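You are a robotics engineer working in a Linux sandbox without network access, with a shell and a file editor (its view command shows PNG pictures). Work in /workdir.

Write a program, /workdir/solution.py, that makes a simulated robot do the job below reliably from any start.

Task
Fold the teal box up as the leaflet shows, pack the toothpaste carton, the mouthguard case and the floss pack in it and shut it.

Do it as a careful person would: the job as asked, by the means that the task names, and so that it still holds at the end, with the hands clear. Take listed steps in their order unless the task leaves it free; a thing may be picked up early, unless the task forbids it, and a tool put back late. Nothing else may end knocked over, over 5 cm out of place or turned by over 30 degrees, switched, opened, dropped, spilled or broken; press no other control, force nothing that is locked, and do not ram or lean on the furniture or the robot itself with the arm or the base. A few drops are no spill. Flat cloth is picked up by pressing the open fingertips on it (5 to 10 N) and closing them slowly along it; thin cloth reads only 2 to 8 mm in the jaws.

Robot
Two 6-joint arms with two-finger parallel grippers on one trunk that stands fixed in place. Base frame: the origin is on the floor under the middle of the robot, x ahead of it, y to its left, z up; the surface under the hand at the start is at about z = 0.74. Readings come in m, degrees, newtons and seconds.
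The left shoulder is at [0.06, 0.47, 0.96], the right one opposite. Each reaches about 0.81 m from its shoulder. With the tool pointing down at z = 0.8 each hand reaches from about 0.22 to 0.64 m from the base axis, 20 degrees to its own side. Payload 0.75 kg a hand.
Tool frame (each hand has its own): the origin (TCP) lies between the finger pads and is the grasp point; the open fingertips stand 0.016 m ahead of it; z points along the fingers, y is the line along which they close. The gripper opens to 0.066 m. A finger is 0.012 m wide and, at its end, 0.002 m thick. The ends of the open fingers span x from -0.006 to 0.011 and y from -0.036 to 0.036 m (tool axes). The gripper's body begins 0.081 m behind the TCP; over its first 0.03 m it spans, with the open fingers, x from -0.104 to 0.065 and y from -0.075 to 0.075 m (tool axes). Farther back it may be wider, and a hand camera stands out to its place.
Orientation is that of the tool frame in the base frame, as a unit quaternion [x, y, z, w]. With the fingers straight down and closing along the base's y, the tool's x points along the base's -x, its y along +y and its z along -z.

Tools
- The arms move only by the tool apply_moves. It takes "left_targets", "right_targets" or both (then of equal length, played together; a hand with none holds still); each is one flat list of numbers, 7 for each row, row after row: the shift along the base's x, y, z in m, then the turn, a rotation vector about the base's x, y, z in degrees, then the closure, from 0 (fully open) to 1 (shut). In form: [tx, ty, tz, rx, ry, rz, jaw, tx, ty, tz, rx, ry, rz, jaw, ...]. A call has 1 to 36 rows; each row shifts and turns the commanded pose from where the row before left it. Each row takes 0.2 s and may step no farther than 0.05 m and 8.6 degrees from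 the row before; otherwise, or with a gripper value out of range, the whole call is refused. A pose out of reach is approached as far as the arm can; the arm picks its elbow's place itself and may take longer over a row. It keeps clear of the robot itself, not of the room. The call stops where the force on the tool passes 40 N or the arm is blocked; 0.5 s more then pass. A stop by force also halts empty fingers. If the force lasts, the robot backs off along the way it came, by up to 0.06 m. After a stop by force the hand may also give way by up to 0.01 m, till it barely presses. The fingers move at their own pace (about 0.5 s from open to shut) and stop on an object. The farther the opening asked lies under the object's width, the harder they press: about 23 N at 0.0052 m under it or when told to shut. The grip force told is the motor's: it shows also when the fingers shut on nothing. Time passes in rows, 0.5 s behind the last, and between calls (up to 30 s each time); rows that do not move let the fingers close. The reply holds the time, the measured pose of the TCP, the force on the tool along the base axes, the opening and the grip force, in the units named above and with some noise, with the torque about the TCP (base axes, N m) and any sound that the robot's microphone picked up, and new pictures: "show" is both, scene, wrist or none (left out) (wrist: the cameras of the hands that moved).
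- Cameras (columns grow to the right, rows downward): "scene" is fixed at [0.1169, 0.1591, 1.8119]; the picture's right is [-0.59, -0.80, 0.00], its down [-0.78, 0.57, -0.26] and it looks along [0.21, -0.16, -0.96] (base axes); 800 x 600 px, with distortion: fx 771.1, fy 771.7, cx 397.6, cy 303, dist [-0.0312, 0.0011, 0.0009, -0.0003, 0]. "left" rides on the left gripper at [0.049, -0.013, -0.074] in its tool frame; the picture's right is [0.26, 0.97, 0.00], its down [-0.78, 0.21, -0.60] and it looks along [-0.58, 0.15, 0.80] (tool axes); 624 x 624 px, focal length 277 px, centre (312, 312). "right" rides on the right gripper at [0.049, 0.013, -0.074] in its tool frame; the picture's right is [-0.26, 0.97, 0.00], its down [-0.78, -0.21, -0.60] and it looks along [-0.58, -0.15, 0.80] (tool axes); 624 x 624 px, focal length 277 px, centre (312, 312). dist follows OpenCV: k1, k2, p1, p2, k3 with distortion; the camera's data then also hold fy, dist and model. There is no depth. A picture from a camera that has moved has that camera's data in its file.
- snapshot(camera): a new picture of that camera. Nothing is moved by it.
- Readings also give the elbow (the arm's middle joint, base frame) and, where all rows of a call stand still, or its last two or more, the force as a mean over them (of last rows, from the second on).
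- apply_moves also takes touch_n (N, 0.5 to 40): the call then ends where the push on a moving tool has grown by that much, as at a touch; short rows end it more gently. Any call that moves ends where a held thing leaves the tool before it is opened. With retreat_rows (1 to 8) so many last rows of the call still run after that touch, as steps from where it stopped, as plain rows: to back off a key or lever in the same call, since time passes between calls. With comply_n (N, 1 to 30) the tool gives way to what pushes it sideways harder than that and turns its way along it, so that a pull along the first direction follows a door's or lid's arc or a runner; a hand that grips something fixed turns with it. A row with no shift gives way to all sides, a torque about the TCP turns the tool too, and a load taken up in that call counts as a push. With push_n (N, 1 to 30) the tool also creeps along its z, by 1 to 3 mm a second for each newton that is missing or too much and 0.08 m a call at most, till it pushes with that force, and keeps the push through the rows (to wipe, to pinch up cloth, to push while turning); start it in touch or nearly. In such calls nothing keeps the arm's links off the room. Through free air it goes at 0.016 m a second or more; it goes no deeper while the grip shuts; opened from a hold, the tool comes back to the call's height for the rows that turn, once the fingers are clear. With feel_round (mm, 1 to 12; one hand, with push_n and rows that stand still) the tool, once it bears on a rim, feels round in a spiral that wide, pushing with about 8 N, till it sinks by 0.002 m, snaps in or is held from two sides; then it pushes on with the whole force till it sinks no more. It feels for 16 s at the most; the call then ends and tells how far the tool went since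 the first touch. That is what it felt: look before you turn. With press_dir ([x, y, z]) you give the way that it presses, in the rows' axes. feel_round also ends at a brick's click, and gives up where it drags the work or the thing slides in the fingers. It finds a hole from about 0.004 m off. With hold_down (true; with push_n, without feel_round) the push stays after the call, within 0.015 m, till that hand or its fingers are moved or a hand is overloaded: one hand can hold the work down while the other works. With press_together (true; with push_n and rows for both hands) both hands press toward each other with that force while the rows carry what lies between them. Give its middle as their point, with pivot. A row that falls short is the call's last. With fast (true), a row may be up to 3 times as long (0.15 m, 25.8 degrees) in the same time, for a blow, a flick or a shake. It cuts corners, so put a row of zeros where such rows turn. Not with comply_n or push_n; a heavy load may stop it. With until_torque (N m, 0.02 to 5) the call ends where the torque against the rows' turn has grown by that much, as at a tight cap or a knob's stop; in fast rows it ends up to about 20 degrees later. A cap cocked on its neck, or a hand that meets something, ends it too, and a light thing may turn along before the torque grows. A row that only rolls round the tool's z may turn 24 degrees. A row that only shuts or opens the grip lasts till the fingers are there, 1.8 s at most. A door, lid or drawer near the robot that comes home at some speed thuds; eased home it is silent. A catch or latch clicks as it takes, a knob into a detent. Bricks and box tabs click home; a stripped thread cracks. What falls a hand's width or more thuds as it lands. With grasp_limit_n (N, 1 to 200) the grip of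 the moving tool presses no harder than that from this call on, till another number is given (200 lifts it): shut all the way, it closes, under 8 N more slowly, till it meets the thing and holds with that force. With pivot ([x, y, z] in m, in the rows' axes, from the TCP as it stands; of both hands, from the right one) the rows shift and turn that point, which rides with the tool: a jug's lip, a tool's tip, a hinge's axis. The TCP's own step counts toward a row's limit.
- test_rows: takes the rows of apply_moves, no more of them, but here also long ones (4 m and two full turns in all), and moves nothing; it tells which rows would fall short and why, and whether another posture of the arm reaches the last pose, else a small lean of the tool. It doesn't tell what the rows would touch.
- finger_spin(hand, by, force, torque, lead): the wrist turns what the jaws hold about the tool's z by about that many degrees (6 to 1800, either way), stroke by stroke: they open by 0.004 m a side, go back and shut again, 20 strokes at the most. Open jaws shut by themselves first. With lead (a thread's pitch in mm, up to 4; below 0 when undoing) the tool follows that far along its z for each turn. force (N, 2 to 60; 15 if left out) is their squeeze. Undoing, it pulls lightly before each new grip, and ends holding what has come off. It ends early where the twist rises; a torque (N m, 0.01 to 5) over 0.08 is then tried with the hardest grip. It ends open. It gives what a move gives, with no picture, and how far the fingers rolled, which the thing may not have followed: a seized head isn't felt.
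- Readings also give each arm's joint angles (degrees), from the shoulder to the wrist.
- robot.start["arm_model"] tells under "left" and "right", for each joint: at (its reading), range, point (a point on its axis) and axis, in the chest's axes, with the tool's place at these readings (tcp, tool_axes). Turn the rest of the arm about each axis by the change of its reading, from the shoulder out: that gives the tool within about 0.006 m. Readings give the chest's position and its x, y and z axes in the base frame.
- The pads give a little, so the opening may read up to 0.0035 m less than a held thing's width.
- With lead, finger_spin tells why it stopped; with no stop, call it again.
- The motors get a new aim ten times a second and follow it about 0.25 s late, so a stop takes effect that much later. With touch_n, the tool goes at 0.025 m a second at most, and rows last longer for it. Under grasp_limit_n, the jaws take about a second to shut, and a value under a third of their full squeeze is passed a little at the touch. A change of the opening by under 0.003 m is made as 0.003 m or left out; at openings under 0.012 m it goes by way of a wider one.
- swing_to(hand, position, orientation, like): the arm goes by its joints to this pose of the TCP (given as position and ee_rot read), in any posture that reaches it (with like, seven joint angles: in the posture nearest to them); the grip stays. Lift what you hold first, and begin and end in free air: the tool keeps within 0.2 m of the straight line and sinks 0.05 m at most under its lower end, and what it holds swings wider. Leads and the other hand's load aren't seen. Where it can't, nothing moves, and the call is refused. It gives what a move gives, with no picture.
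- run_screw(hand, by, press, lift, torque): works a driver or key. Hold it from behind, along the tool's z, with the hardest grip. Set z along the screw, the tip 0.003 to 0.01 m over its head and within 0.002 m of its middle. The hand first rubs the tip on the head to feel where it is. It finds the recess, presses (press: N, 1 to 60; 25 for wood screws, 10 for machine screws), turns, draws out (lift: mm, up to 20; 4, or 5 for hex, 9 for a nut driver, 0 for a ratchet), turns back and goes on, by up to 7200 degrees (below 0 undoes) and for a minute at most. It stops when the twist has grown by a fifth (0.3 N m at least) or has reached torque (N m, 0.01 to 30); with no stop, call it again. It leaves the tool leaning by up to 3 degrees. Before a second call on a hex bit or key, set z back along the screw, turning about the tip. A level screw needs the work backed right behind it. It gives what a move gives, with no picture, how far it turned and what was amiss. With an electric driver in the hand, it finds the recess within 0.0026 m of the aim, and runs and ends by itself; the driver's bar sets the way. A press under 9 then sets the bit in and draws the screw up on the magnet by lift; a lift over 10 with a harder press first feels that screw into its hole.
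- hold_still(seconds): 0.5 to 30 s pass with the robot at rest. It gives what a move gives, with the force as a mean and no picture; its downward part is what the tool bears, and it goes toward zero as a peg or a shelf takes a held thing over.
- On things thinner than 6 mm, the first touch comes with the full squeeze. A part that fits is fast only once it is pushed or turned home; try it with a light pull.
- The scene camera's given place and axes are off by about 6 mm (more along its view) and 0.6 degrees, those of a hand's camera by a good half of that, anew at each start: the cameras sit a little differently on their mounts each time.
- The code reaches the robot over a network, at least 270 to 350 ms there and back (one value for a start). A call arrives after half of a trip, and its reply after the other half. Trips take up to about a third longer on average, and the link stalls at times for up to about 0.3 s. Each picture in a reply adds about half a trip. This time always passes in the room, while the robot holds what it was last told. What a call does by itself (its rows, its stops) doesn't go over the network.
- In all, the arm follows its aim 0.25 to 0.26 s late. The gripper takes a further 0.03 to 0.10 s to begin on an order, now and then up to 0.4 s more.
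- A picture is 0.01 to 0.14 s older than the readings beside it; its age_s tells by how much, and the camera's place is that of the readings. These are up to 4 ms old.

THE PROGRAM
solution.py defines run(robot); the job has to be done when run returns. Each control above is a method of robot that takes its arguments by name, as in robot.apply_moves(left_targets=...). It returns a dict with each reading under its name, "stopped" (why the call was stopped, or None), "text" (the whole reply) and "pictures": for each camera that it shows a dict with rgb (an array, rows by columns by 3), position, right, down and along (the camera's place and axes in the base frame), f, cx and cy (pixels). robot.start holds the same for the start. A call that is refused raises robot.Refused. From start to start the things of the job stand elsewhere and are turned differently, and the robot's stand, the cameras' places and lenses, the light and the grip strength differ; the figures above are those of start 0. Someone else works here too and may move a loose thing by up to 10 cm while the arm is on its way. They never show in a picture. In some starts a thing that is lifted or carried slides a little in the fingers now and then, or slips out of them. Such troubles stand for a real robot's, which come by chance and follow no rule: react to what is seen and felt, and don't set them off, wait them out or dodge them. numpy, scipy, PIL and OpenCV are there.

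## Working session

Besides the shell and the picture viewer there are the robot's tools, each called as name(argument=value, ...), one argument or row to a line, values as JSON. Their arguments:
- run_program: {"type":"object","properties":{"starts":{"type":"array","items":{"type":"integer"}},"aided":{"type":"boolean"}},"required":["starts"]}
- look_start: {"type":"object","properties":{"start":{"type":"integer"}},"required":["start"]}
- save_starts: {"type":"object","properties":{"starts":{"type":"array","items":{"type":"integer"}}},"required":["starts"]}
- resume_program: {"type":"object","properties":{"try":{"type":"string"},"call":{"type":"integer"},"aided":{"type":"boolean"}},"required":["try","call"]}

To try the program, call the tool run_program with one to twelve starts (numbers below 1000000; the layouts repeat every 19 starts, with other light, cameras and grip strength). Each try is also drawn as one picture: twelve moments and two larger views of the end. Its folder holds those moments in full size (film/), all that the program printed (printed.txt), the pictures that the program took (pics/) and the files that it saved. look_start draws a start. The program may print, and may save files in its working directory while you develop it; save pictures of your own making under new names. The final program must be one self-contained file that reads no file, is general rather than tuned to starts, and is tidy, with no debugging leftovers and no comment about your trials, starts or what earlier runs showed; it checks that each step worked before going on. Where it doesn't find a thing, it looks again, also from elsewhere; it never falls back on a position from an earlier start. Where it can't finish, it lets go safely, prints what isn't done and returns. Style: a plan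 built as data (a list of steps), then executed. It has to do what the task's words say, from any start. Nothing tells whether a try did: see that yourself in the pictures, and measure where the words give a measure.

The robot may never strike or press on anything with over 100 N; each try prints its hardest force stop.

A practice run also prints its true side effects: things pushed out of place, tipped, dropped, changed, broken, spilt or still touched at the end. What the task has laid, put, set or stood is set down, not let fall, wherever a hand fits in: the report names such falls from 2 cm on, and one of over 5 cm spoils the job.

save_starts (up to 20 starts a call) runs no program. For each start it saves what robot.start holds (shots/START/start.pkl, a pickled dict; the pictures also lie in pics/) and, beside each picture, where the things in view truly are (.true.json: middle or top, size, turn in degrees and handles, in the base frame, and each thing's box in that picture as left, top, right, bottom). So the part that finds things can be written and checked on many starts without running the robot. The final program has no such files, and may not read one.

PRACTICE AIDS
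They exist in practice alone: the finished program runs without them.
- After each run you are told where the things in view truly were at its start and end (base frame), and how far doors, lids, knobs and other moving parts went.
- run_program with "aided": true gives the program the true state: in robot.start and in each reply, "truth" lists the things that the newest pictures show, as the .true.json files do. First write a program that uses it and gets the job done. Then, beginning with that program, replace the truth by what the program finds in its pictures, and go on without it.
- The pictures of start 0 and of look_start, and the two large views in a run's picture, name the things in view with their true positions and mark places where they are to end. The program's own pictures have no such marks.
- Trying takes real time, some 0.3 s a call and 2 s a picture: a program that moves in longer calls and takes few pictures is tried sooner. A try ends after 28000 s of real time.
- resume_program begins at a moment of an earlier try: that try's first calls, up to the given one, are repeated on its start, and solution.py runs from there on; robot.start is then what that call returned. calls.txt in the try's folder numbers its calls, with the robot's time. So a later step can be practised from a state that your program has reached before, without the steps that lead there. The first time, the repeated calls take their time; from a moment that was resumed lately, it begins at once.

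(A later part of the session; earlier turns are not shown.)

```bash
cd /workdir && cat src/e_things.py src/f_plan.py src/c_work.py
```

```text
# ---------------------------------------------------------------- the things to pack

HAND_CORNERS = np.vstack([cuboid((-35, 35), (-75, 0, 75), (-111, -78)), cuboid((-125, -30), (-25, 25), (-150, -85)),
                          cuboid((30, 67), (-28, 28), (-105, -72)), cuboid((-15, 30), (-58, 58), (-43,))])
LOOKOUTS = [(0.33, -0.3), (0.46, -0.33), (0.33, -0.08), (0.44, -0.14)]
SIDINGS = [(0.53, -0.39, 90), (0.42, -0.44, 0), (0.3, -0.33, 90), (0.52, -0.51, 0), (0.54, -0.3, 0)]


def sight(rig, camera, thing):
    """Look for a thing with one camera, and note its place if it shows."""
    rig.look(camera)
    pose = Finder(rig.seen, rig.tracker.camera(rig.seen), thing).find(rig.places.get(thing.name))
    if pose is not None:
        rig.places[thing.name] = pose
    note_thing(rig, camera, thing, pose)
    return pose is not None


def locate(rig, thing):
    """Find a thing from above or, failing that, with the right hand's camera."""
    rig.park(*HANDS)
    if sight(rig, "scene", thing):
        return
    last_seen = [np.clip(rig.places[thing.name][:2], (0.3, -0.5), (0.46, -0.12))] if thing.name in rig.places else []
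    for x, y in last_seen + LOOKOUTS:
        rig.travel(right=Way(np.array([x, y, TABLE + 0.2]), DOWN, OPEN))
        if sight(rig, "right", thing):
            return
    raise Trouble(f"the {thing.name} is not in sight")


def grasp(pose, leaning, up=0, opening=None, back=0):
    """The fingertips on both sides of a thing whose pose is (x, y, heading), the hand leaning along and across it."""
    along = lean(-leaning[0], leaning[1])
    height = 7 + 22 * abs(sin(leaning[1])) + up
    return Spot(*pose)(height * EZ + back * along / along[2], axes(along, EY), opening)


def strain(arm, way):
    """How near a way brings the joints to their ends, and the hand to the table, the robot or what stands behind."""
    joints = arm.posture(way)
    x, _, z = apply(forward(arm.hand, joints)[0], HAND_CORNERS).T
    behind = max(0.51, way.position[0] + 0.05)
    room = 1000 * np.min([z - TABLE - 0.015, x - 0.135, np.maximum(x - 0.18, z - 0.833),
                          (behind - x) * cos(31) + (z - TABLE) * sin(31)])
    play = np.r_[joints - JOINT_LOW, JOINT_HIGH - joints, joints[4] - 15, joints[2] - 40].min()
    return 6 * max(0, 14 - room) + 12 * max(0, 5 - play) + max(0, abs(joints[5]) - 100)


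def choose_grasp(rig, thing, goals):
    """The easiest leaning of the hand, its turn against the thing, and its place and heading at one of the goals."""
    arm, pose, choices = rig.arms["right"], rig.places[thing.name], []
    variety = np.random.default_rng(rig.attempt)
    for leaning in ((along, across) for along in range(-14, 43, 7) for across in (0, -6, 6, -12, 12, -20, 20)):
        takes = [(turned, max(strain(arm, grasp(pose + EZ * turned, leaning, up)) for up in (0, 40)))
                 for turned in range(0, 360, 90 if thing.size[0] < OPEN - 10 else 180)]
        puts = [(goal + EZ * turned, 8 * rank + strain(arm, grasp(goal + EZ * turned, leaning)))
                for rank, goal in enumerate(goals) for turned in (0, 180)]
        cost = abs(leaning[0]) + abs(leaning[1]) * (1 + thing.size[1] / 25) + variety.uniform(0, 40 * rig.attempt)
        choices += [(cost + take[1] + put[1] + swing / 30, leaning, take[0], put[0]) for take in takes for put in puts
                    if (swing := abs(wrap(put[0][2] - pose[2] - take[0]))) < 135]
    return min(choices, key=lambda choice: choice[0])[1:]


def carry(rig, thing, goals, height):
    """Pick a thing up and set it down at one of the goals (x, y, heading), passing so high over the table."""
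    arm, top = rig.arms["right"], thing.size[2] + 3
    for _ in range(2):
        leaning, take, end = choose_grasp(rig, thing, goals())
        rig.travel(right=grasp(rig.places[thing.name] + EZ * take, leaning, top, OPEN, 115 - top))
        if not sight(rig, "right", thing):
            raise Trouble(f"the {thing.name} is not where it was")
    pose, width = rig.places[thing.name], thing.size[take % 180 == 0]
    note(rig, f"grasp {thing.name} {leaning} {take} {end}")
    for back in (35, 0):
        rig.move(step=15, right=[grasp(pose + EZ * take, leaning, top, min(OPEN, width + 20), back)])
        if not sight(rig, "right", thing) or np.abs(wrap(rig.places[thing.name] - pose) * [50, 50, 0.07]).max() > 1:
            raise Trouble(f"the {thing.name} has moved")
        pose = rig.places[thing.name]
    rig.move(step=12, right=[grasp(pose + EZ * take, leaning, up) for up in (top, 0)])
    rig.grip("right", 0, 8)
    note(rig, f"holds {arm.width:.1f} {arm.squeeze}")
    if not 0.7 * width < arm.width < width + 6:
        raise Trouble(f"the {thing.name} is not between the fingers")
    floor = 3 * (height > 50)
    rig.move(step=1.5 if leaning[1] else 4, right=[grasp(pose + EZ * take, leaning, 12)])
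    rig.move(step=20, degrees=6, holding=True, right=[grasp(pose + EZ * take, leaning, height), grasp(end, leaning, height)])
    if arm.width < 0.7 * width:
        raise Trouble(f"the {thing.name} has slipped out")
    rig.move(step=10, holding=True, right=[grasp(end, leaning, floor - 1)])
    note(rig, f"down {arm.width:.1f} {arm.squeeze} lag {(grasp(end, leaning, floor - 1).position - arm.here().position) * 1000}")
    rig.grip("right", min(OPEN, arm.width + 10))
    rig.move(step=15, right=[grasp(end, leaning, 62), grasp(end, leaning, 85, OPEN)])
    rig.places[thing.name] = end - EZ * take
    if not sight(rig, "right", thing):
        raise Trouble(f"the {thing.name} is not where it was put")


def is_aside(thing, pose):
    x, y, _ = thing.footprint(pose).T
    return np.all((0.24 < x) & (x < 0.59) & (y < np.where((0.335 < x) & (x < 0.475), -0.385, -0.26)))


def set_aside(rig, thing, height=40):
    """Move a thing out of the way of the blank and the hands, to where it is easy to take."""
    for other in THINGS:
        if other is thing or other.name not in rig.places:
            locate(rig, other)
    if is_aside(thing, rig.places[thing.name]):
        return
    others = np.vstack([[*other.footprint(rig.places[other.name]), rig.places[other.name]]
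                        for other in THINGS if other is not thing])[:, :2]
    free = [siding for siding in np.array(SIDINGS) if is_aside(thing, siding) and
            np.linalg.norm(others[:, None] - [*thing.footprint(siding)[:, :2], siding[:2]], axis=2).min() > 0.035]
    if not free:
        raise Trouble(f"there is no room to put the {thing.name} aside")
    note(rig, f"free {len(free)}")
    carry(rig, thing, lambda: free, height)


def place_in_box(rig, thing):
    box = rig.box()
    return np.array([*box((*thing.place[:2], 0), DOWN).position[:2], box.pose[2] + thing.place[2]])


def is_packed(rig, thing):
    x, y, _ = rig.box().local(thing.footprint(rig.places[thing.name])).T
    astray = np.linalg.norm((rig.places[thing.name] - place_in_box(rig, thing))[:2])
    return astray < 0.012 and np.abs(x).max() < 78 and -60 < y.min() and y.max() < 73


def pack(rig, thing):
    find_box(rig)
    locate(rig, thing)
    if not is_packed(rig, thing):
        leaning = choose_grasp(rig, thing, [place_in_box(rig, thing)])[0]
        if max(map(abs, leaning)) > 14:
            set_aside(rig, thing, 72)
        carry(rig, thing, lambda: [place_in_box(rig, thing)], 72)
    if not is_packed(rig, thing):
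        raise Trouble(f"the {thing.name} is not in its place in the box")


# ---------------------------------------------------------------- the plan

# What is to be done, where the box has to lie for it (x, y, yaw), the step and its arguments.
PLAN = [
    ("find the blank", None, get_ready),
    ("clear the toothpaste carton away", None, set_aside, TOOTHPASTE),
    ("clear the mouthguard case away", None, set_aside, MOUTHGUARD),
    ("clear the floss pack away", None, set_aside, FLOSS),
    ("fold the far side up", (0.345, 0.13, 0), fold_up, FAR_SIDE, 85, 28),
    ("fold the near side up", (0.405, 0.16, 10), fold_up, NEAR_SIDE, 84, 28),
    ("fold the back ears in", (0.355, 0.045, 0), fold_ears, "back", 168),
    ("fold the front ears in", (0.345, -0.015, 0), fold_ears, "front", 152),
    ("lift the edge of the front wall", None, lift_inner_wall),
    ("roll the front wall over the ears and click it in", None, lock_front_wall),
    ("crease the lid's flap", (0.345, -0.04, 0), fold_up, FLAP, 56),
    ("crease the far wing", (0.345, -0.04, 0), fold_up, FAR_WING, 91, 30),
    ("crease the near wing", (0.39, 0.02, 0), fold_up, NEAR_WING, 90, 30),
    ("raise the back wall", (0.335, -0.02, 0), raise_back_wall),
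    ("pack the toothpaste carton", None, pack, TOOTHPASTE),
    ("pack the mouthguard case", None, pack, MOUTHGUARD),
    ("pack the floss pack", None, pack, FLOSS),
    ("push the box within the left hand's reach", None, push_box, 0.1),
    ("shut the lid", None, shut_lid),
]
ATTEMPTS = 6


def carry_out(rig, place, step, *arguments):
    """Try a step until its own checks pass. Returns what went wrong last, or None."""
    rig.stops = 0
    for rig.attempt in range(ATTEMPTS):
        try:
            if rig.attempt:
                find_box(rig)
            if place:
                slide_box(rig, place)
            return step(rig, *arguments)
        except (Trouble, rig.robot.Refused) as trouble:
            reason = str(trouble)
            note_trouble(rig, trouble)
            back_off(rig)
    return reason


def run(robot):
    rig = Rig(robot)
    for done, (words, *step) in enumerate(PLAN):
        if reason := carry_out(rig, *step):
            print(f"Could not {words}: {reason}.")
            print("Not done:", "; ".join(words for words, *_ in PLAN[done:]) + ".")
            return
    print("The box is folded, packed and shut.")


def cuboid(xs, ys, zs):
    return np.array([(x, y, z) for x in xs for y in ys for z in zs]) / 1000


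@dataclass
class Thing:
    """Something to pack: its size (mm), its hue, and its place in the box (X, Y and turn)."""
    name: str
    size: tuple
    hue: float
    place: tuple
    labelled: bool = True

    def outlines(self):
        """Points in its own axes whose hulls are its surroundings, its body, its colour and its white label."""
        x, y, z = np.multiply(self.size, (0.5, 0.5, 1))
        around = cuboid((-x - 6, x + 6), (-y - 6, y + 6), (0, z))
        if self.labelled:
            return [around, cuboid((-x, x), (-y, y), (0, z)), cuboid((-x, x), (-y, y), (0.45 * z, z)),
                    cuboid((-x, x), (-y, -0.08 * y), (z,))]
        circle = np.column_stack([cos(np.arange(0, 360, 15)), sin(np.arange(0, 360, 15))])
        ring = np.sign(circle) * np.abs(circle) ** 0.6 * (x, y)
        body = np.array([(*(scale * point), level * z) for point in ring
                         for scale, level in ((0.9, 0.1), (1, 0.35), (1, 0.65), (0.85, 0.95))]) / 1000
        return [around, body, body]

    def footprint(self, pose):
        return apply(Spot(*pose).frame, self.outlines()[1])


TOOTHPASTE = Thing("toothpaste carton", (118, 34, 27), 358, (0, 42, 0))
MOUTHGUARD = Thing("mouthguard case", (70, 56, 25), 26, (24, -16, 90), labelled=False)
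FLOSS = Thing("floss pack", (50, 46, 20), 132, (-42, -13, 0))
THINGS = (TOOTHPASTE, MOUTHGUARD, FLOSS)


class Finder:
    """Fits a thing's outline and colours to a picture."""

    def __init__(self, picture, camera, thing):
        self.picture, self.camera, self.thing, self.outlines = picture, camera, thing, thing.outlines()
        hue, self.saturation, self.value = cv2.split(cv2.cvtColor(picture.rgb.astype(np.float32), cv2.COLOR_RGB2HSV))
        near = np.abs(wrap(hue - thing.hue)) < (24 if thing is FLOSS else 13)
        self.colour = (near & (self.saturation > 0.36) & (self.value > 35)).astype(np.uint8)

    def blobs(self):
        """The middles of the coloured patches of a fitting size, as points over the table."""
        patches = cv2.morphologyEx(self.colour, cv2.MORPH_CLOSE, np.ones((5, 5)))
        _, _, stats, middles = cv2.connectedComponentsWithStats(patches)
        for area, middle in zip(stats[1:, 4], middles[1:]):
            ray = self.camera[:3, :3] @ [*(middle - self.picture.centre) / self.picture.focal, 1]
            depth = (TABLE + self.thing.size[2] / 1000 - self.camera[2, 3]) / min(ray[2], -1e-3)
            x, y, _ = self.camera[:3, 3] + depth * ray
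            share = area * (1000 * depth / self.picture.focal[0]) ** 2 / np.prod(self.thing.size[:2])
            if 0.12 < share < 3 and 0.12 < x < 0.66 and -0.65 < y < 0.3:
                yield x, y

    def fit(self, seeds):
        """The best pose near the seeds, and the share of the thing's colour that shows there."""
        nearby = cuboid(*[np.array([-1, 1]) * (self.thing.size[0] / 2 + 30)] * 2, (0, 30))
        corners = self.picture.project(self.camera, apply(Spot(*seeds[0]).frame, nearby))
        low, high = np.clip([corners.min(0), corners.max(0)], 0, self.colour.shape[::-1]).astype(int)
        if min(high - low) < 12:
            return np.array(seeds[0]), 0
        zoom = 200 / max(high - low)
        colour, saturation, value, clear = (
            cv2.resize(image[low[1]:high[1], low[0]:high[0]].astype(np.float32), None, fx=zoom, fy=zoom)
            for image in (self.colour, self.saturation, self.value, np.maximum(self.picture.clear, self.colour)))
        ground = np.median(value[clear >= np.median(clear)])
        white = np.clip((value / ground - 1.05) / 0.25, -0.3, 0.7) * (saturation < 0.3)
        glare = (value > 240) * (1 - colour)
        gains = np.array([0 * colour, -0.5 * colour, 0.7 * colour, colour - 0.3 + 0.5 * glare, white - colour]) * clear

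        def drawn(pose):
            canvas = np.zeros(colour.shape, np.uint8)
            for label, points in enumerate(self.outlines, 1):
                pixels = (self.picture.project(self.camera, apply(Spot(*pose).frame, points)) - low + 0.5) * zoom - 0.5
                cv2.fillConvexPoly(canvas, cv2.convexHull(np.int32(16 * pixels)), label, shift=4)
            return canvas

        def score(pose):
            return np.take_along_axis(gains, drawn(pose)[None], 0).sum()

        def climb(pose, sizes):
            best = score(pose), tuple(pose)
            for size in sizes:
                last = None
                while best != last:
                    last = best
                    for step in size * np.vstack([np.diag([0.001, 0.001, 2]), -np.diag([0.001, 0.001, 2])]):
                        if (gain := score(best[1] + step)) > best[0]:
                            best = gain, tuple(best[1] + step)
            return best

        rough = sorted(climb(seed, (6,)) for seed in seeds)[-3:]
        pose = np.array(max(climb(pose, (3, 1.5, 0.7, 0.35)) for _, pose in rough)[1])
        middle = self.picture.project(self.camera, np.array([*pose[:2], TABLE + 0.02]))
        if pose[0] > 0.655 or np.any(np.abs(middle - self.picture.centre) > self.picture.centre - 15):
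            return pose, 0
        canvas = drawn(pose)
        painted, hidden = colour[canvas == 3], np.maximum(1 - clear, 1.5 * glare)[canvas == 3]
        stray = colour[canvas == 1].sum()
        return pose, (painted.sum() - stray) / max(1, len(painted) - 0.5 * hidden.sum())

    def find(self, known=None):
        """The thing's pose (x, y, yaw), or None if it doesn't show."""
        period, pose, share = 360 if self.thing.labelled else 180, None, 0
        if known is not None:
            pose, share = self.fit([known + EZ * yaw for yaw in ((0,) if self.thing.labelled else (0, 45, -45, 90))])
        if share <= 0.5:
            fits = [self.fit([(x, y, yaw) for yaw in range(0, period, 20)]) for x, y in self.blobs()]
            pose, share = max(fits, key=lambda fit: fit[1], default=(None, 0))
        if share <= 0.35:
            return None
        return pose if known is None else pose - EZ * period * round((pose[2] - known[2]) / period)
```

```bash
cd /workdir && cat src/a_head.py src/b_box.py src/c_track.py
```

```text
"""Fold the teal mailer box, pack the three things in it and shut it.

The box is tracked as a chain of hinged panels in the pictures of all three cameras. The same
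filter learns how far each hand truly is from where its motors say it is.

Box axes (mm): X points away from the robot, Y toward the lid, Z up from the table.
"""
import re
from dataclasses import dataclass, field

import cv2
import numpy as np
from scipy.ndimage import map_coordinates
from scipy.spatial.transform import Rotation

TABLE = 0.74
HANDS = ("left", "right")
EX, EY, EZ = np.eye(3)


class Trouble(Exception):
    """A step did not work out."""


# ---------------------------------------------------------------- geometry

def unit(v):
    v = np.asarray(v, float)
    return v / np.maximum(np.linalg.norm(v, axis=-1, keepdims=True), 1e-12)


def sin(degrees):
    return np.sin(np.radians(degrees))


def cos(degrees):
    return np.cos(np.radians(degrees))


def wrap(degrees):
    return (degrees + 180) % 360 - 180


def turn(vector):
    """Rotation matrix of a rotation vector in degrees."""
    return Rotation.from_rotvec(np.asarray(vector, float), degrees=True).as_matrix()


def turn_between(start, end):
    return Rotation.from_matrix(end @ start.T).as_rotvec(degrees=True)


def axes(z, y):
    """Tool orientation with the fingers along z, closing along y."""
    z = unit(z)
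    y = unit(np.asarray(y, float) - z * (z @ y))
    return np.column_stack([np.cross(y, z), y, z])


def placed(rotation, position):
    frame = np.eye(4)
    frame[:3, :3], frame[:3, 3] = rotation, position
    return frame


def apply(frame, points):
    return np.asarray(points, float) @ frame[:3, :3].T + frame[:3, 3]


def nudged(frame, change):
    """The frame shifted by change[:3] (m) and turned about its origin by change[3:] (degrees)."""
    return placed(turn(change[3:]) @ frame[:3, :3], frame[:3, 3] + change[:3])


# ---------------------------------------------------------------- the arms

SHOULDER = {"left": np.array([0.06, 0.47, 0.96]), "right": np.array([0.06, -0.47, 0.96])}
JOINT_SIGN = {"left": np.array([-1, 1, 1, -1, 1, -1]), "right": np.ones(6)}
UPPER_ARM, FOREARM, WRIST_TO_TCP = np.array([0.05955, 0, 0.3]), 0.3, 0.2
JOINT_LOW = np.array([-172, -60, 35, -170, -100, -170])
JOINT_HIGH = np.array([172, 68, 174, 170, 120, 170])
FINGERTIP = np.array([0.0039, 0, 0.016])
OPEN = 66.0
MOUNT = {"left": placed(turn([-31.16, -23.97, 72.43]), [0.0488, -0.0127, -0.0743]),
         "right": placed(turn([-25.67, -33.36, 100.80]), [0.0488, 0.0127, -0.0743])}


def forward(hand, q):
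    """The tool's frame, and each joint's axis and a point on it."""
    base = turn(EZ * q[0])
    upper = base @ turn(EY * q[1])
    fore = upper @ turn(EY * q[2])
    rolled = fore @ turn(EZ * q[3])
    tool = rolled @ turn(EY * q[4]) @ turn(EZ * q[5])
    elbow = SHOULDER[hand] + upper @ UPPER_ARM
    wrist = elbow + fore[:, 2] * FOREARM
    joint_axes = np.array([EZ, base[:, 1], base[:, 1], fore[:, 2], rolled[:, 1], tool[:, 2]])
    points = np.array([SHOULDER[hand], SHOULDER[hand], elbow, wrist, wrist, wrist])
    return placed(tool, wrist + tool[:, 2] * WRIST_TO_TCP), joint_axes, points


def inverse(hand, tool, near):
    """The joint angles for a tool frame that lie nearest to the given ones."""
    reach = tool[:3, 3] - tool[:3, 2] * WRIST_TO_TCP - SHOULDER[hand]
    length, crank = np.linalg.norm(UPPER_ARM), np.arctan2(UPPER_ARM[0], UPPER_ARM[2])
    bend = np.arccos(np.clip((reach @ reach - length ** 2 - FOREARM ** 2) / (2 * length * FOREARM), -1, 1))
    lift = (np.arctan2(np.hypot(*reach[:2]), reach[2])
            - np.arctan2(FOREARM * np.sin(bend), length + FOREARM * np.cos(bend)))
    arm = np.degrees([np.arctan2(reach[1], reach[0]), lift - crank, bend + crank])
    rest = (turn(EZ * arm[0]) @ turn(EY * (arm[1] + arm[2]))).T @ tool[:3, :3]
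    options = []
    for s in (1, -1):
        wrist = np.degrees([np.arctan2(s * rest[1, 2], s * rest[0, 2]),
                            s * np.arccos(np.clip(rest[2, 2], -1, 1)),
                            np.arctan2(s * rest[2, 1], -s * rest[2, 0])])
        options.append(np.r_[arm, near[3:] + wrap(wrist - near[3:])])
    return min(options, key=lambda q: np.abs(q - near).sum())


def gravity_torques(hand, q):
    tool, joint_axes, points = forward(hand, q)
    shoulder, elbow, wrist = points[[0, 2, 3]]
    masses = [(0.8, 0.3 * shoulder + 0.7 * elbow, 1), (0.75, (elbow + wrist) / 2, 2),
              (0.85, wrist + tool[:3, :3] @ [-0.015, 0, 0.09], 5)]
    return sum(9.81 * mass * np.cross(centre - points, joint_axes)[:, 2] * (np.arange(6) <= last)
               for mass, centre, last in masses)


# ---------------------------------------------------------------- the box

def mirrored(outline, sx=-1, sy=1):
    points = [(sx * x, sy * y) for x, y in outline]
    return points if sx * sy > 0 else points[::-1]


def symmetric(right_half):
    return right_half + mirrored(right_half)


HALF_CARD = 1.5
SIDE = [(86.5, -73.3), (139.5, -73.3), (139.5, 73.3), (86.5, 73.3)]
EAR = [(88.6, 73.3), (137.6, 73.3), (137.6, 112.4), (127.8, 132.4), (89.6, 132.4)]
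WING = [(82.2, 134.7), (89.8, 137.1), (99.6, 142.5), (108.9, 153), (118.3, 167.4), (127.4, 185.2),
        (127.4, 249.2), (82.2, 266.1)]

# name: parent, a point on the crease, the crease's axis, the outline in the flat blank (anticlockwise)
PANELS = {
    "floor": (None, (0, 0), (0, 0), symmetric([(86.5, -76.5), (86.5, 76.5)])),
    "near side": ("floor", (-86.5, 0), (0, 1), mirrored(SIDE)),
    "far side": ("floor", (86.5, 0), (0, -1), SIDE),
    "near front ear": ("near side", (0, -73.3), (-1, 0), mirrored(EAR, -1, -1)),
    "far front ear": ("far side", (0, -73.3), (-1, 0), mirrored(EAR, 1, -1)),
    "near back ear": ("near side", (0, 73.3), (1, 0), mirrored(EAR)),
    "far back ear": ("far side", (0, 73.3), (1, 0), EAR),
    "front wall": ("floor", (0, -76.5), (-1, 0), symmetric([(86.5, -129.6), (86.5, -76.5)])),
    "wall top": ("front wall", (0, -129.6), (-1, 0), symmetric([(83.5, -136.4), (83.5, -129.6)])),
    "inner wall": ("wall top", (0, -136.4), (-1, 0), symmetric([(81, -186.7), (83.5, -136.4)])),
    "back wall": ("floor", (0, 76.5), (1, 0), symmetric([(86.5, 76.5), (86.5, 129.6)])),
    "lid": ("back wall", (0, 129.6), (1, 0), symmetric([(82.2, 129.6), (82.2, 273.1)])),
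    "near wing": ("lid", (-82.2, 0), (0, 1), mirrored(WING)),
    "far wing": ("lid", (82.2, 0), (0, -1), WING),
    "flap": ("lid", (0, 273.1), (1, 0), symmetric([(77, 273.1), (65.3, 318.6)])),
}
NAMES = list(PANELS)
PARENT = [NAMES.index(PANELS[name][0] or name) for name in NAMES]
CREASE_POINT = np.array([(*PANELS[name][1], 0) for name in NAMES]) / 1000
CREASE_AXIS = np.array([(*PANELS[name][2], 0) for name in NAMES], float)


def panel_frames(pose, angles):
    """Each panel's frame for a pose (x, y, yaw) and the crease angles in the order of NAMES[1:]."""
    frames = [placed(turn(EZ * pose[2]), [pose[0], pose[1], TABLE + HALF_CARD / 1000])]
    for i, rotation in enumerate(turn(CREASE_AXIS[1:] * np.asarray(angles)[:, None]), 1):
        frames.append(frames[PARENT[i]] @ placed(rotation, CREASE_POINT[i] - rotation @ CREASE_POINT[i]))
    return np.array(frames)


def survey_panels():
    """The panels as bounding planes, as points along their rims, and which creases carry them."""
    planes, cut, rims = [], [], []
    carried = np.eye(len(NAMES), dtype=bool)
    for i, name in enumerate(NAMES):
        carried[i] |= carried[PARENT[i]]
        creases = [k for k in range(1, len(NAMES)) if i in (k, PARENT[k])]
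        corners = np.array([(x, y, 0) for x, y in PANELS[name][3]]) / 1000
        bounds = [(*EZ, HALF_CARD / 1000, False), (*-EZ, HALF_CARD / 1000, False)]
        for a, b in zip(corners, np.roll(corners, -1, 0)):
            along = unit(b - a)
            out = np.cross(along, EZ)
            folded = any(np.abs(np.cross([a, b] - CREASE_POINT[k], CREASE_AXIS[k])).max() < 1e-4 for k in creases)
            bounds.append((*out, out @ a, not folded))
            count = int(max(1, np.linalg.norm(b - a) // 0.004))
            for point in a + np.outer((np.arange(count) + 0.5) / count, b - a):
                on_tab = point[1] < -0.186 and 0.028 < abs(point[0]) < 0.066
                rims += [(i, *(point + side * EZ * HALF_CARD / 1000), *along) for side in (1, -1) if not on_tab]
        bounds = np.array(bounds + bounds[:1] * (10 - len(bounds)))
        planes.append(bounds[:, :4])
        cut.append(bounds[:, 4] > 0)
    rims = np.array(rims)
    return np.array(planes), np.array(cut), rims[:, 0].astype(int), rims[:, 1:4], rims[:, 4:], carried


PLANES, CUT_EDGE, RIM_PANEL, RIM_POINT, RIM_ALONG, CARRIED_BY = survey_panels()


def cast_rays(frames, eye, targets):
    """Where rays from the eye first meet the card (1 is at the target), and whether it is teal there."""
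    normals = np.einsum("pij,pkj->kpi", frames[:, :3, :3], PLANES[..., :3])
    gaps = PLANES[..., 3].T + np.einsum("kpi,pi->kp", normals, frames[:, :3, 3] - eye)
    rates = (normals @ (targets - eye).T).astype(np.float32)
    rates[rates == 0] = 1e-9
    crossings = gaps[..., None].astype(np.float32) / rates
    entries = np.where(rates < 0, crossings, 0)
    entry, leave = entries.max(0), np.where(rates > 0, crossings, np.inf).min(0)
    entry[entry >= leave] = np.inf
    panel, ray = entry.argmin(0), np.arange(len(targets))
    face = entries[:, panel, ray].argmax(0)
    return entry[panel, ray], np.isfinite(entry[panel, ray]) & ~CUT_EDGE[panel, face]


# ---------------------------------------------------------------- seeing

class Picture:
    def __init__(self, camera, data):
        self.camera, self.data, self.rgb = camera, data, data["rgb"]
        self.focal = np.array([data["f"], data.get("fy", data["f"])])
        self.centre = np.array([data["cx"], data["cy"]]) - 0.5
        given = np.column_stack([data["right"], data["down"], data["along"]])
        self.frame = placed(Rotation.from_matrix(given).as_matrix(), data["position"])
        smooth = cv2.GaussianBlur(self.rgb.astype(np.float32), (0, 0), 0.7)
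        r, g, b = np.moveaxis(smooth, 2, 0)
        self.brightness = smooth.max(2)
        self.chroma = (g + b) / 2 - r
        strength = (np.minimum(g, b) - r) / (g + r + 20)
        self.teal = (np.clip((strength - 0.08) / 0.1, 0, 1) * (b < 1.3 * g) * (g < 1.5 * b)).astype(np.float32)
        dark = ((self.brightness < 62) & (self.teal < 0.5)).astype(np.uint8)
        dark = cv2.dilate(cv2.morphologyEx(dark, cv2.MORPH_OPEN, np.ones((7, 7))), np.ones((7, 7)))
        self.clear = 1 - dark.astype(np.float32)

    def project(self, frame, points):
        local = (points - frame[:3, 3]) @ frame[:3, :3]
        x, y = np.moveaxis(local[..., :2] / np.maximum(local[..., 2:], 1e-3), -1, 0)
        k1, k2, p1, p2, k3 = self.data.get("dist", np.zeros(5))
        r = np.minimum(x * x + y * y, 2)
        gain = 1 + r * (k1 + r * (k2 + r * k3))
        bent = [x * gain + 2 * p1 * x * y + p2 * (r + 2 * x * x), y * gain + p1 * (r + 2 * y * y) + 2 * p2 * x * y]
        return np.stack(bent, -1) * self.focal + self.centre


def sample(image, pixels, order=1):
    return map_coordinates(image, np.moveaxis(pixels[..., ::-1], -1, 0), order=order)


def profiles(pixels, normals, span):
    """Offsets up to span, and the pixels along each normal in half steps, 3 px farther both ways."""
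    steps = np.arange(-span - 3, span + 3.01, 0.5)
    return steps[6:-6], pixels[:, None] + normals[:, None] * steps[:, None]


def best_offsets(offsets, strength):
    """Where each row of edge strengths peaks, to a fraction of a pixel, and how high."""
    row = np.arange(len(strength))
    peak = np.argmax(strength * np.exp(-0.5 * (offsets / offsets[-1]) ** 2), 1)
    before, at, after = (strength[row, np.clip(peak + k, 0, len(offsets) - 1)] for k in (-1, 0, 1))
    return offsets[peak] + 0.5 * np.clip((before - after) / (2 * (before - 2 * at + after) - 1e-6), -0.5, 0.5), at


def fit_mount(picture, width):
    """The hand camera's frame in the tool, found from the outline of the fingers."""
    points, along = [], []
    for s in (1, -1):
        for back in np.arange(2, 30, 1.5):
            points += [[8.72 + 0.207 * back, s * (width / 2 + 2.5 + 0.414 * back), 16 - back],
                       [-0.96 - 0.35 * back, s * (width / 2 + 0.094 * back), 16 - back]]
            along += [[0.207 * s, 0.414, -s], [0.35 * s, -0.094, s]]
        for x in np.linspace(0.5, 7.3, 10):
            points.append([x, s * width / 2, 16])
            along.append([s, 0, 0])
    points, along = np.array(points) / 1000, np.array(along)
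    prior, change = np.repeat([0.003, 0.3], 3), np.zeros(6)

    def seen(at, change):
        return picture.project(nudged(MOUNT[picture.camera], change), at)

    for span in (24, 16, 10, 5, 3):
        pixels = seen(points, change)
        normals = unit(seen(points + along * 1e-4, change) - pixels)[:, ::-1] * [1, -1]
        offsets, line = profiles(pixels, normals, span)
        grey = sample(picture.brightness, line)
        found, strength = best_offsets(offsets, np.where(grey[:, :-12] < 70, grey[:, 8:-4] - grey[:, 4:-8], 0))
        edges = pixels + normals * found[:, None]
        for _ in range(4):
            miss = np.sum((seen(points, change) - edges) * normals, 1)
            slope = np.column_stack([np.sum((seen(points, change + step) - edges) * normals, 1) - miss
                                     for step in np.diag(prior) / 100]) * 100
            weight = (strength > 15) / (1 + (5 * miss / span) ** 2)
            change -= prior * np.linalg.solve(slope.T @ (slope * weight[:, None]) + np.eye(6),
                                              slope.T @ (weight * miss) + change / prior)
    return nudged(MOUNT[picture.camera], change), np.mean((strength > 15) & (np.abs(miss) < 0.7))


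POSE, ANGLES, SCENE = slice(0, 3), slice(3, 17), slice(35, 41)
JOINTS = {"left": slice(17, 23), "right": slice(26, 32)}
SHIFT = {"left": slice(23, 26), "right": slice(32, 35)}
HAND_BALLS = [((0, 0, -0.14), 0.06), ((-0.095, 0, -0.115), 0.05), ((0.045, 0, -0.09), 0.04),
              ((0, 0.045, -0.09), 0.045), ((0, -0.045, -0.09), 0.045), ((0, 0, -0.035), 0.03)]
JOINT_DOUBT = np.array([1.0, 1.5, 1.5, 2.0, 2.0, 2.0])


class Tracker:
    """A Kalman filter over the box's pose and creases and the errors of both arms and the scene camera."""

    def __init__(self):
        arm = [*JOINT_DOUBT, 0.003, 0.003, 0.003]
        self.x = np.zeros(41)
        self.cov = np.diag(np.r_[0.02, 0.02, 5, np.full(14, 0.5), arm, arm, np.repeat([0.006, 0.6], 3)] ** 2)
        self.joints, self.width, self.mount = {}, dict.fromkeys(HANDS, OPEN), dict(MOUNT)
        self.random = np.random.default_rng(0)

    def angle(self, name):
        return self.x[2 + NAMES.index(name)]

    def doubt(self, name):
        i = 2 + NAMES.index(name)
        return np.sqrt(self.cov[i, i])

    def expect(self, name, angle, doubt):
        i = 2 + NAMES.index(name)
        self.cov[i], self.cov[:, i] = 0, 0
        self.x[i], self.cov[i, i] = angle, doubt ** 2

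    def may_have_slid(self, millimetres):
        self.cov[POSE, POSE] += np.diag([millimetres / 1000, millimetres / 1000, millimetres / 3]) ** 2

    def arm_moved(self, hand, joints):
        travel = np.abs(joints - self.joints.get(hand, joints))
        self.cov[JOINTS[hand], JOINTS[hand]] += np.diag(0.005 * travel)
        self.cov[SHIFT[hand], SHIFT[hand]] += np.eye(3) * 1e-8 * travel.sum()
        self.joints[hand] = joints

    def frames(self, x=None):
        x = self.x if x is None else x
        return panel_frames(x[POSE], x[ANGLES])

    def rim(self, x=None):
        frames = self.frames(x)
        return np.einsum("nij,nj->ni", frames[RIM_PANEL, :3, :3], RIM_POINT) + frames[RIM_PANEL, :3, 3]

    def tool(self, hand, joints=None, x=None):
        """The tool's true frame at these joint readings."""
        x = self.x if x is None else x
        tool = forward(hand, (self.joints[hand] if joints is None else joints) + x[JOINTS[hand]])[0]
        return placed(tool[:3, :3], tool[:3, 3] + x[SHIFT[hand]])

    def camera(self, picture, x=None):
        x = self.x if x is None else x
        if picture.camera == "scene":
            return nudged(picture.frame, x[SCENE])
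        return self.tool(picture.camera, x=x) @ self.mount[picture.camera]

    def hidden(self, picture, eye, points):
        """Which points the robot's own arms or base plate hide."""
        rays = points - eye
        hidden = (picture.camera == "scene") & (eye[0] + rays[:, 0] * (0.84 - eye[2]) / rays[:, 2] < 0.185)
        for hand in HANDS:
            links = forward(hand, self.joints[hand] + self.x[JOINTS[hand]])[2][[0, 2, 3]]
            balls = [(c, 0.055) for a, b in zip(links, links[1:]) for c in np.linspace(a, b, 8)]
            balls += [(apply(self.tool(hand), c), radius) for c, radius in HAND_BALLS]
            if hand == picture.camera:
                knuckles = [(0.017, side * (self.width[hand] / 2000 + 0.014), -0.043) for side in (1, -1)]
                balls = [(c, 0.017) for c in apply(self.tool(hand), knuckles)]
            for centre, radius in balls:
                nearest = np.clip(rays @ (centre - eye) / np.sum(rays * rays, 1), 0, 1)
                hidden |= np.linalg.norm(eye + rays * nearest[:, None] - centre, axis=1) < radius
        return hidden

    def edges(self, picture, x, probe=1.5, ignore=()):
        """The rim points at which teal should end: panel, point, pixel, outward normal and m per pixel."""
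        frames, camera = self.frames(x), self.camera(picture, x)
        eye = camera[:3, 3]
        points = self.rim(x)
        along = np.einsum("nij,nj->ni", frames[RIM_PANEL, :3, :3], RIM_ALONG)
        pixels, depth = picture.project(camera, points), (points - eye) @ camera[:3, 2]
        keep = np.flatnonzero((depth > 0.02) & (sample(picture.clear, pixels) > 0.5) & ~np.isin(RIM_PANEL, ignore))
        keep = keep[~self.hidden(picture, eye, points[keep])]
        keep = keep[cast_rays(frames, eye, points[keep])[0] > 1 - 0.0005 / depth[keep]]
        points, pixels, along = points[keep], pixels[keep], along[keep]
        tangents = picture.project(camera, points + along * 1e-4) - pixels
        normals = unit(tangents)[:, ::-1] * [1, -1]
        across = unit(np.cross(along, points - eye))
        rate = np.sum((picture.project(camera, points + across * 1e-4) - pixels) * normals, 1) / 1e-4
        across /= np.where(np.abs(rate) < 1, 1, rate)[:, None]
        ahead, behind = (cast_rays(frames, eye, points + s * probe * across)[1] for s in (1, -1))
        out = np.where(behind, 1, -1)[:, None]
        lit = np.cross(along, frames[RIM_PANEL[keep], :3, 2])[:, 2] > 0.3
        beyond, within = (cast_rays(frames, eye, points + px * out * across)[1] for px in (2.5 * probe, -4))
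        use = (ahead != behind) & within & (lit | ~beyond)
        return RIM_PANEL[keep][use], points[use], pixels[use], (normals * out)[use], (across * out)[use]

    def slopes(self, picture, x, panels, points, across):
        """How many pixels each edge point moves outward for a change of each state."""
        frames, pull = self.frames(x), across / np.sum(across * across, 1, keepdims=True)

        def about(axis, pivot):
            return np.radians(np.sum(pull * np.cross(axis, points - pivot), 1))

        slopes = np.zeros((len(points), 41))
        slopes[:, POSE] = np.column_stack([pull[:, :2], about(EZ, frames[0, :3, 3])])
        for i in range(1, len(NAMES)):
            slopes[:, 2 + i] = CARRIED_BY[panels, i] * about(frames[i, :3, :3] @ CREASE_AXIS[i],
                                                            apply(frames[i], CREASE_POINT[i]))
        hand = picture.camera
        if hand == "scene":
            eye = self.camera(picture, x)[:3, 3]
            slopes[:, SCENE] = -np.column_stack([pull, *(about(axis, eye) for axis in np.eye(3))])
        else:
            _, joint_axes, pivots = forward(hand, self.joints[hand] + x[JOINTS[hand]])
            slopes[:, JOINTS[hand]] = -np.column_stack(list(map(about, joint_axes, pivots + x[SHIFT[hand]])))
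            slopes[:, SHIFT[hand]] = -pull
        return slopes

    @staticmethod
    def find_edges(picture, pixels, normals, span):
        """How far outward of each pixel the teal ends, and whether it does so within span."""
        offsets, line = profiles(pixels, normals, span)
        chroma, teal, clear = (sample(image, line) for image in (picture.chroma, picture.teal, picture.clear))
        faded = (teal[:, 9:-3] < 0.5) | (np.minimum(chroma[:, 7:-5], chroma[:, 9:-3]) < 0.55 * chroma[:, 2:-10])
        ends = (teal[:, 2:-10] > 0.7) & faded & (clear[:, 8:-4] > 0.9)
        found, strength = best_offsets(offsets, (chroma[:, 4:-8] - chroma[:, 8:-4]) * ends)
        return found, strength > 6

    def align_roughly(self, picture, x, ignore):
        """A random search within the present doubt for the state that covers the teal best."""
        root = np.linalg.cholesky(self.cov + 1e-12 * np.eye(41))
        mean, spread = np.linalg.solve(root, x - self.x), np.eye(41) * 1.3
        for blur in (10, 6, 3):
            x = self.x + root @ mean
            panels, points, pixels, normals, across = (a[::2] for a in self.edges(picture, x, 4, ignore))
            if len(panels) < 10:
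                break
            slopes = self.slopes(picture, x, panels, points, across) @ root
            basis = np.linalg.svd(slopes, full_matrices=False)[2][:8]
            cover = cv2.GaussianBlur((picture.teal - 0.5) * picture.clear, (0, 0), blur / 2)
            step, doubt = np.zeros(len(basis)), basis @ spread @ basis.T
            for _ in range(4):
                trials = np.vstack([step, self.random.multivariate_normal(step, doubt, 400)])
                moved = pixels + (trials @ (slopes @ basis.T).T)[..., None] * normals
                score = (sample(cover, moved - blur * normals, 0) - sample(cover, moved + blur * normals, 0)).sum(1)
                best = trials[np.argsort(np.sum((mean + trials @ basis) ** 2, 1) - 2 * score)[:30]]
                step, doubt = best.mean(0), np.cov(best.T) + 0.15 * doubt
            mean, spread = mean + step @ basis, spread * 0.3
        return self.x + root @ mean

    def align(self, picture, x, spans, ignore=()):
        """Fit the edges; returns the state and its covariance."""
        cov = self.cov
        for span in spans:
            panels, points, pixels, normals, across = self.edges(picture, x, ignore=ignore)
            found, ok = self.find_edges(picture, pixels, normals, span)
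            slopes = self.slopes(picture, x, panels, points, across)
            wanted = found + slopes @ (x - self.x)
            for _ in range(4):
                miss = wanted - slopes @ (x - self.x)
                weight = ok / (1 + (4 * miss / span) ** 2) / (1.5 + span / 4) ** 2
                cov = np.linalg.solve(np.eye(41) + self.cov @ slopes.T @ (slopes * weight[:, None]), self.cov)
                x = self.x + cov @ slopes.T @ (weight * wanted)
        return x, (cov + cov.T) / 2

    def agreement(self, picture, x, span=2):
        """For each panel, how many of its edge points were found and how many were expected."""
        panels, _, pixels, normals, _ = self.edges(picture, x)
        ok = self.find_edges(picture, pixels, normals, span)[1]
        return np.bincount(panels, ok, len(NAMES)), np.bincount(panels, minlength=len(NAMES))

    def scan(self, picture, name, angles):
        """How well the picture agrees with each of these angles of a crease."""
        x, scores = self.x.copy(), []
        for x[2 + NAMES.index(name)] in angles:
            found, expected = self.agreement(picture, x)
            scores.append(np.sum(found - 0.5 * expected))
        return np.array(scores)

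    def search(self, picture, turns):
        """Look for the box all over the table, turned by any of these angles from its last known yaw."""
        camera, cell = self.camera(picture), 0.004
        eye, pose = camera[:3, 3], self.x[POSE].copy()
        grid = np.stack(np.meshgrid(np.arange(-0.3, 1.1, cell), np.arange(-0.9, 0.9, cell)), -1)
        ground = np.concatenate([grid, np.full_like(grid[..., :1], TABLE)], -1)
        view = sample((picture.teal - 0.5) * picture.clear, picture.project(camera, ground))
        view[self.hidden(picture, eye, ground.reshape(-1, 3)).reshape(view.shape)] = 0
        shape = np.zeros((181, 181), np.uint8)
        for frame, name in zip(self.frames(), NAMES):
            rays = apply(frame, [(x / 1000, y / 1000, 0) for x, y in PANELS[name][3]]) - eye
            shadow = eye[:2] + rays[:, :2] * (TABLE - eye[2]) / rays[:, 2:]
            cv2.fillConvexPoly(shape, np.int32(np.round((shadow - pose[:2]) / cell + 90)), 1)
        pattern = 2 * shape.astype(np.float32) - cv2.dilate(shape, np.ones((11, 11)))
        matches = []
        for angle in turns:
            turned = cv2.warpAffine(pattern, cv2.getRotationMatrix2D((90, 90), -float(angle), 1), (181, 181))
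            _, score, _, (column, row) = cv2.minMaxLoc(cv2.matchTemplate(view, turned, cv2.TM_CCORR))
            matches.append((score, *grid[row + 90, column + 90], wrap(pose[2] + angle)))
        self.x[POSE] = max(matches)[1:]
        self.cov[POSE], self.cov[:, POSE] = 0, 0
        self.may_have_slid(10)

    def update(self, picture):
        """Take a picture in. Returns the share of the expected edges that it shows, or 0 if the fit is poor.

        Panels whose angle is in much doubt are left out. A hand's picture that doesn't fit is tried again
        with more doubt about that arm."""
        unsure = [i for i in range(1, len(NAMES)) if self.doubt(NAMES[i]) > 8]
        ignore, prior = CARRIED_BY[:, unsure].any(1), self.cov.copy()
        for needed in (0.6, 0.7):
            x = self.align_roughly(picture, self.x, np.flatnonzero(ignore))
            x, cov = self.align(picture, x, (10, 6, 4, 3, 2), np.flatnonzero(ignore))
            found, expected = (counts[~ignore].sum() for counts in self.agreement(picture, x))
            if found >= needed * max(expected, 30):
                self.x, self.cov = x, cov
                return found / max(expected, 30)
            if picture.camera == "scene" or expected < 30:
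                break
            self.cov[JOINTS[picture.camera], JOINTS[picture.camera]] += np.eye(6)
        self.cov = prior
        return 0
```

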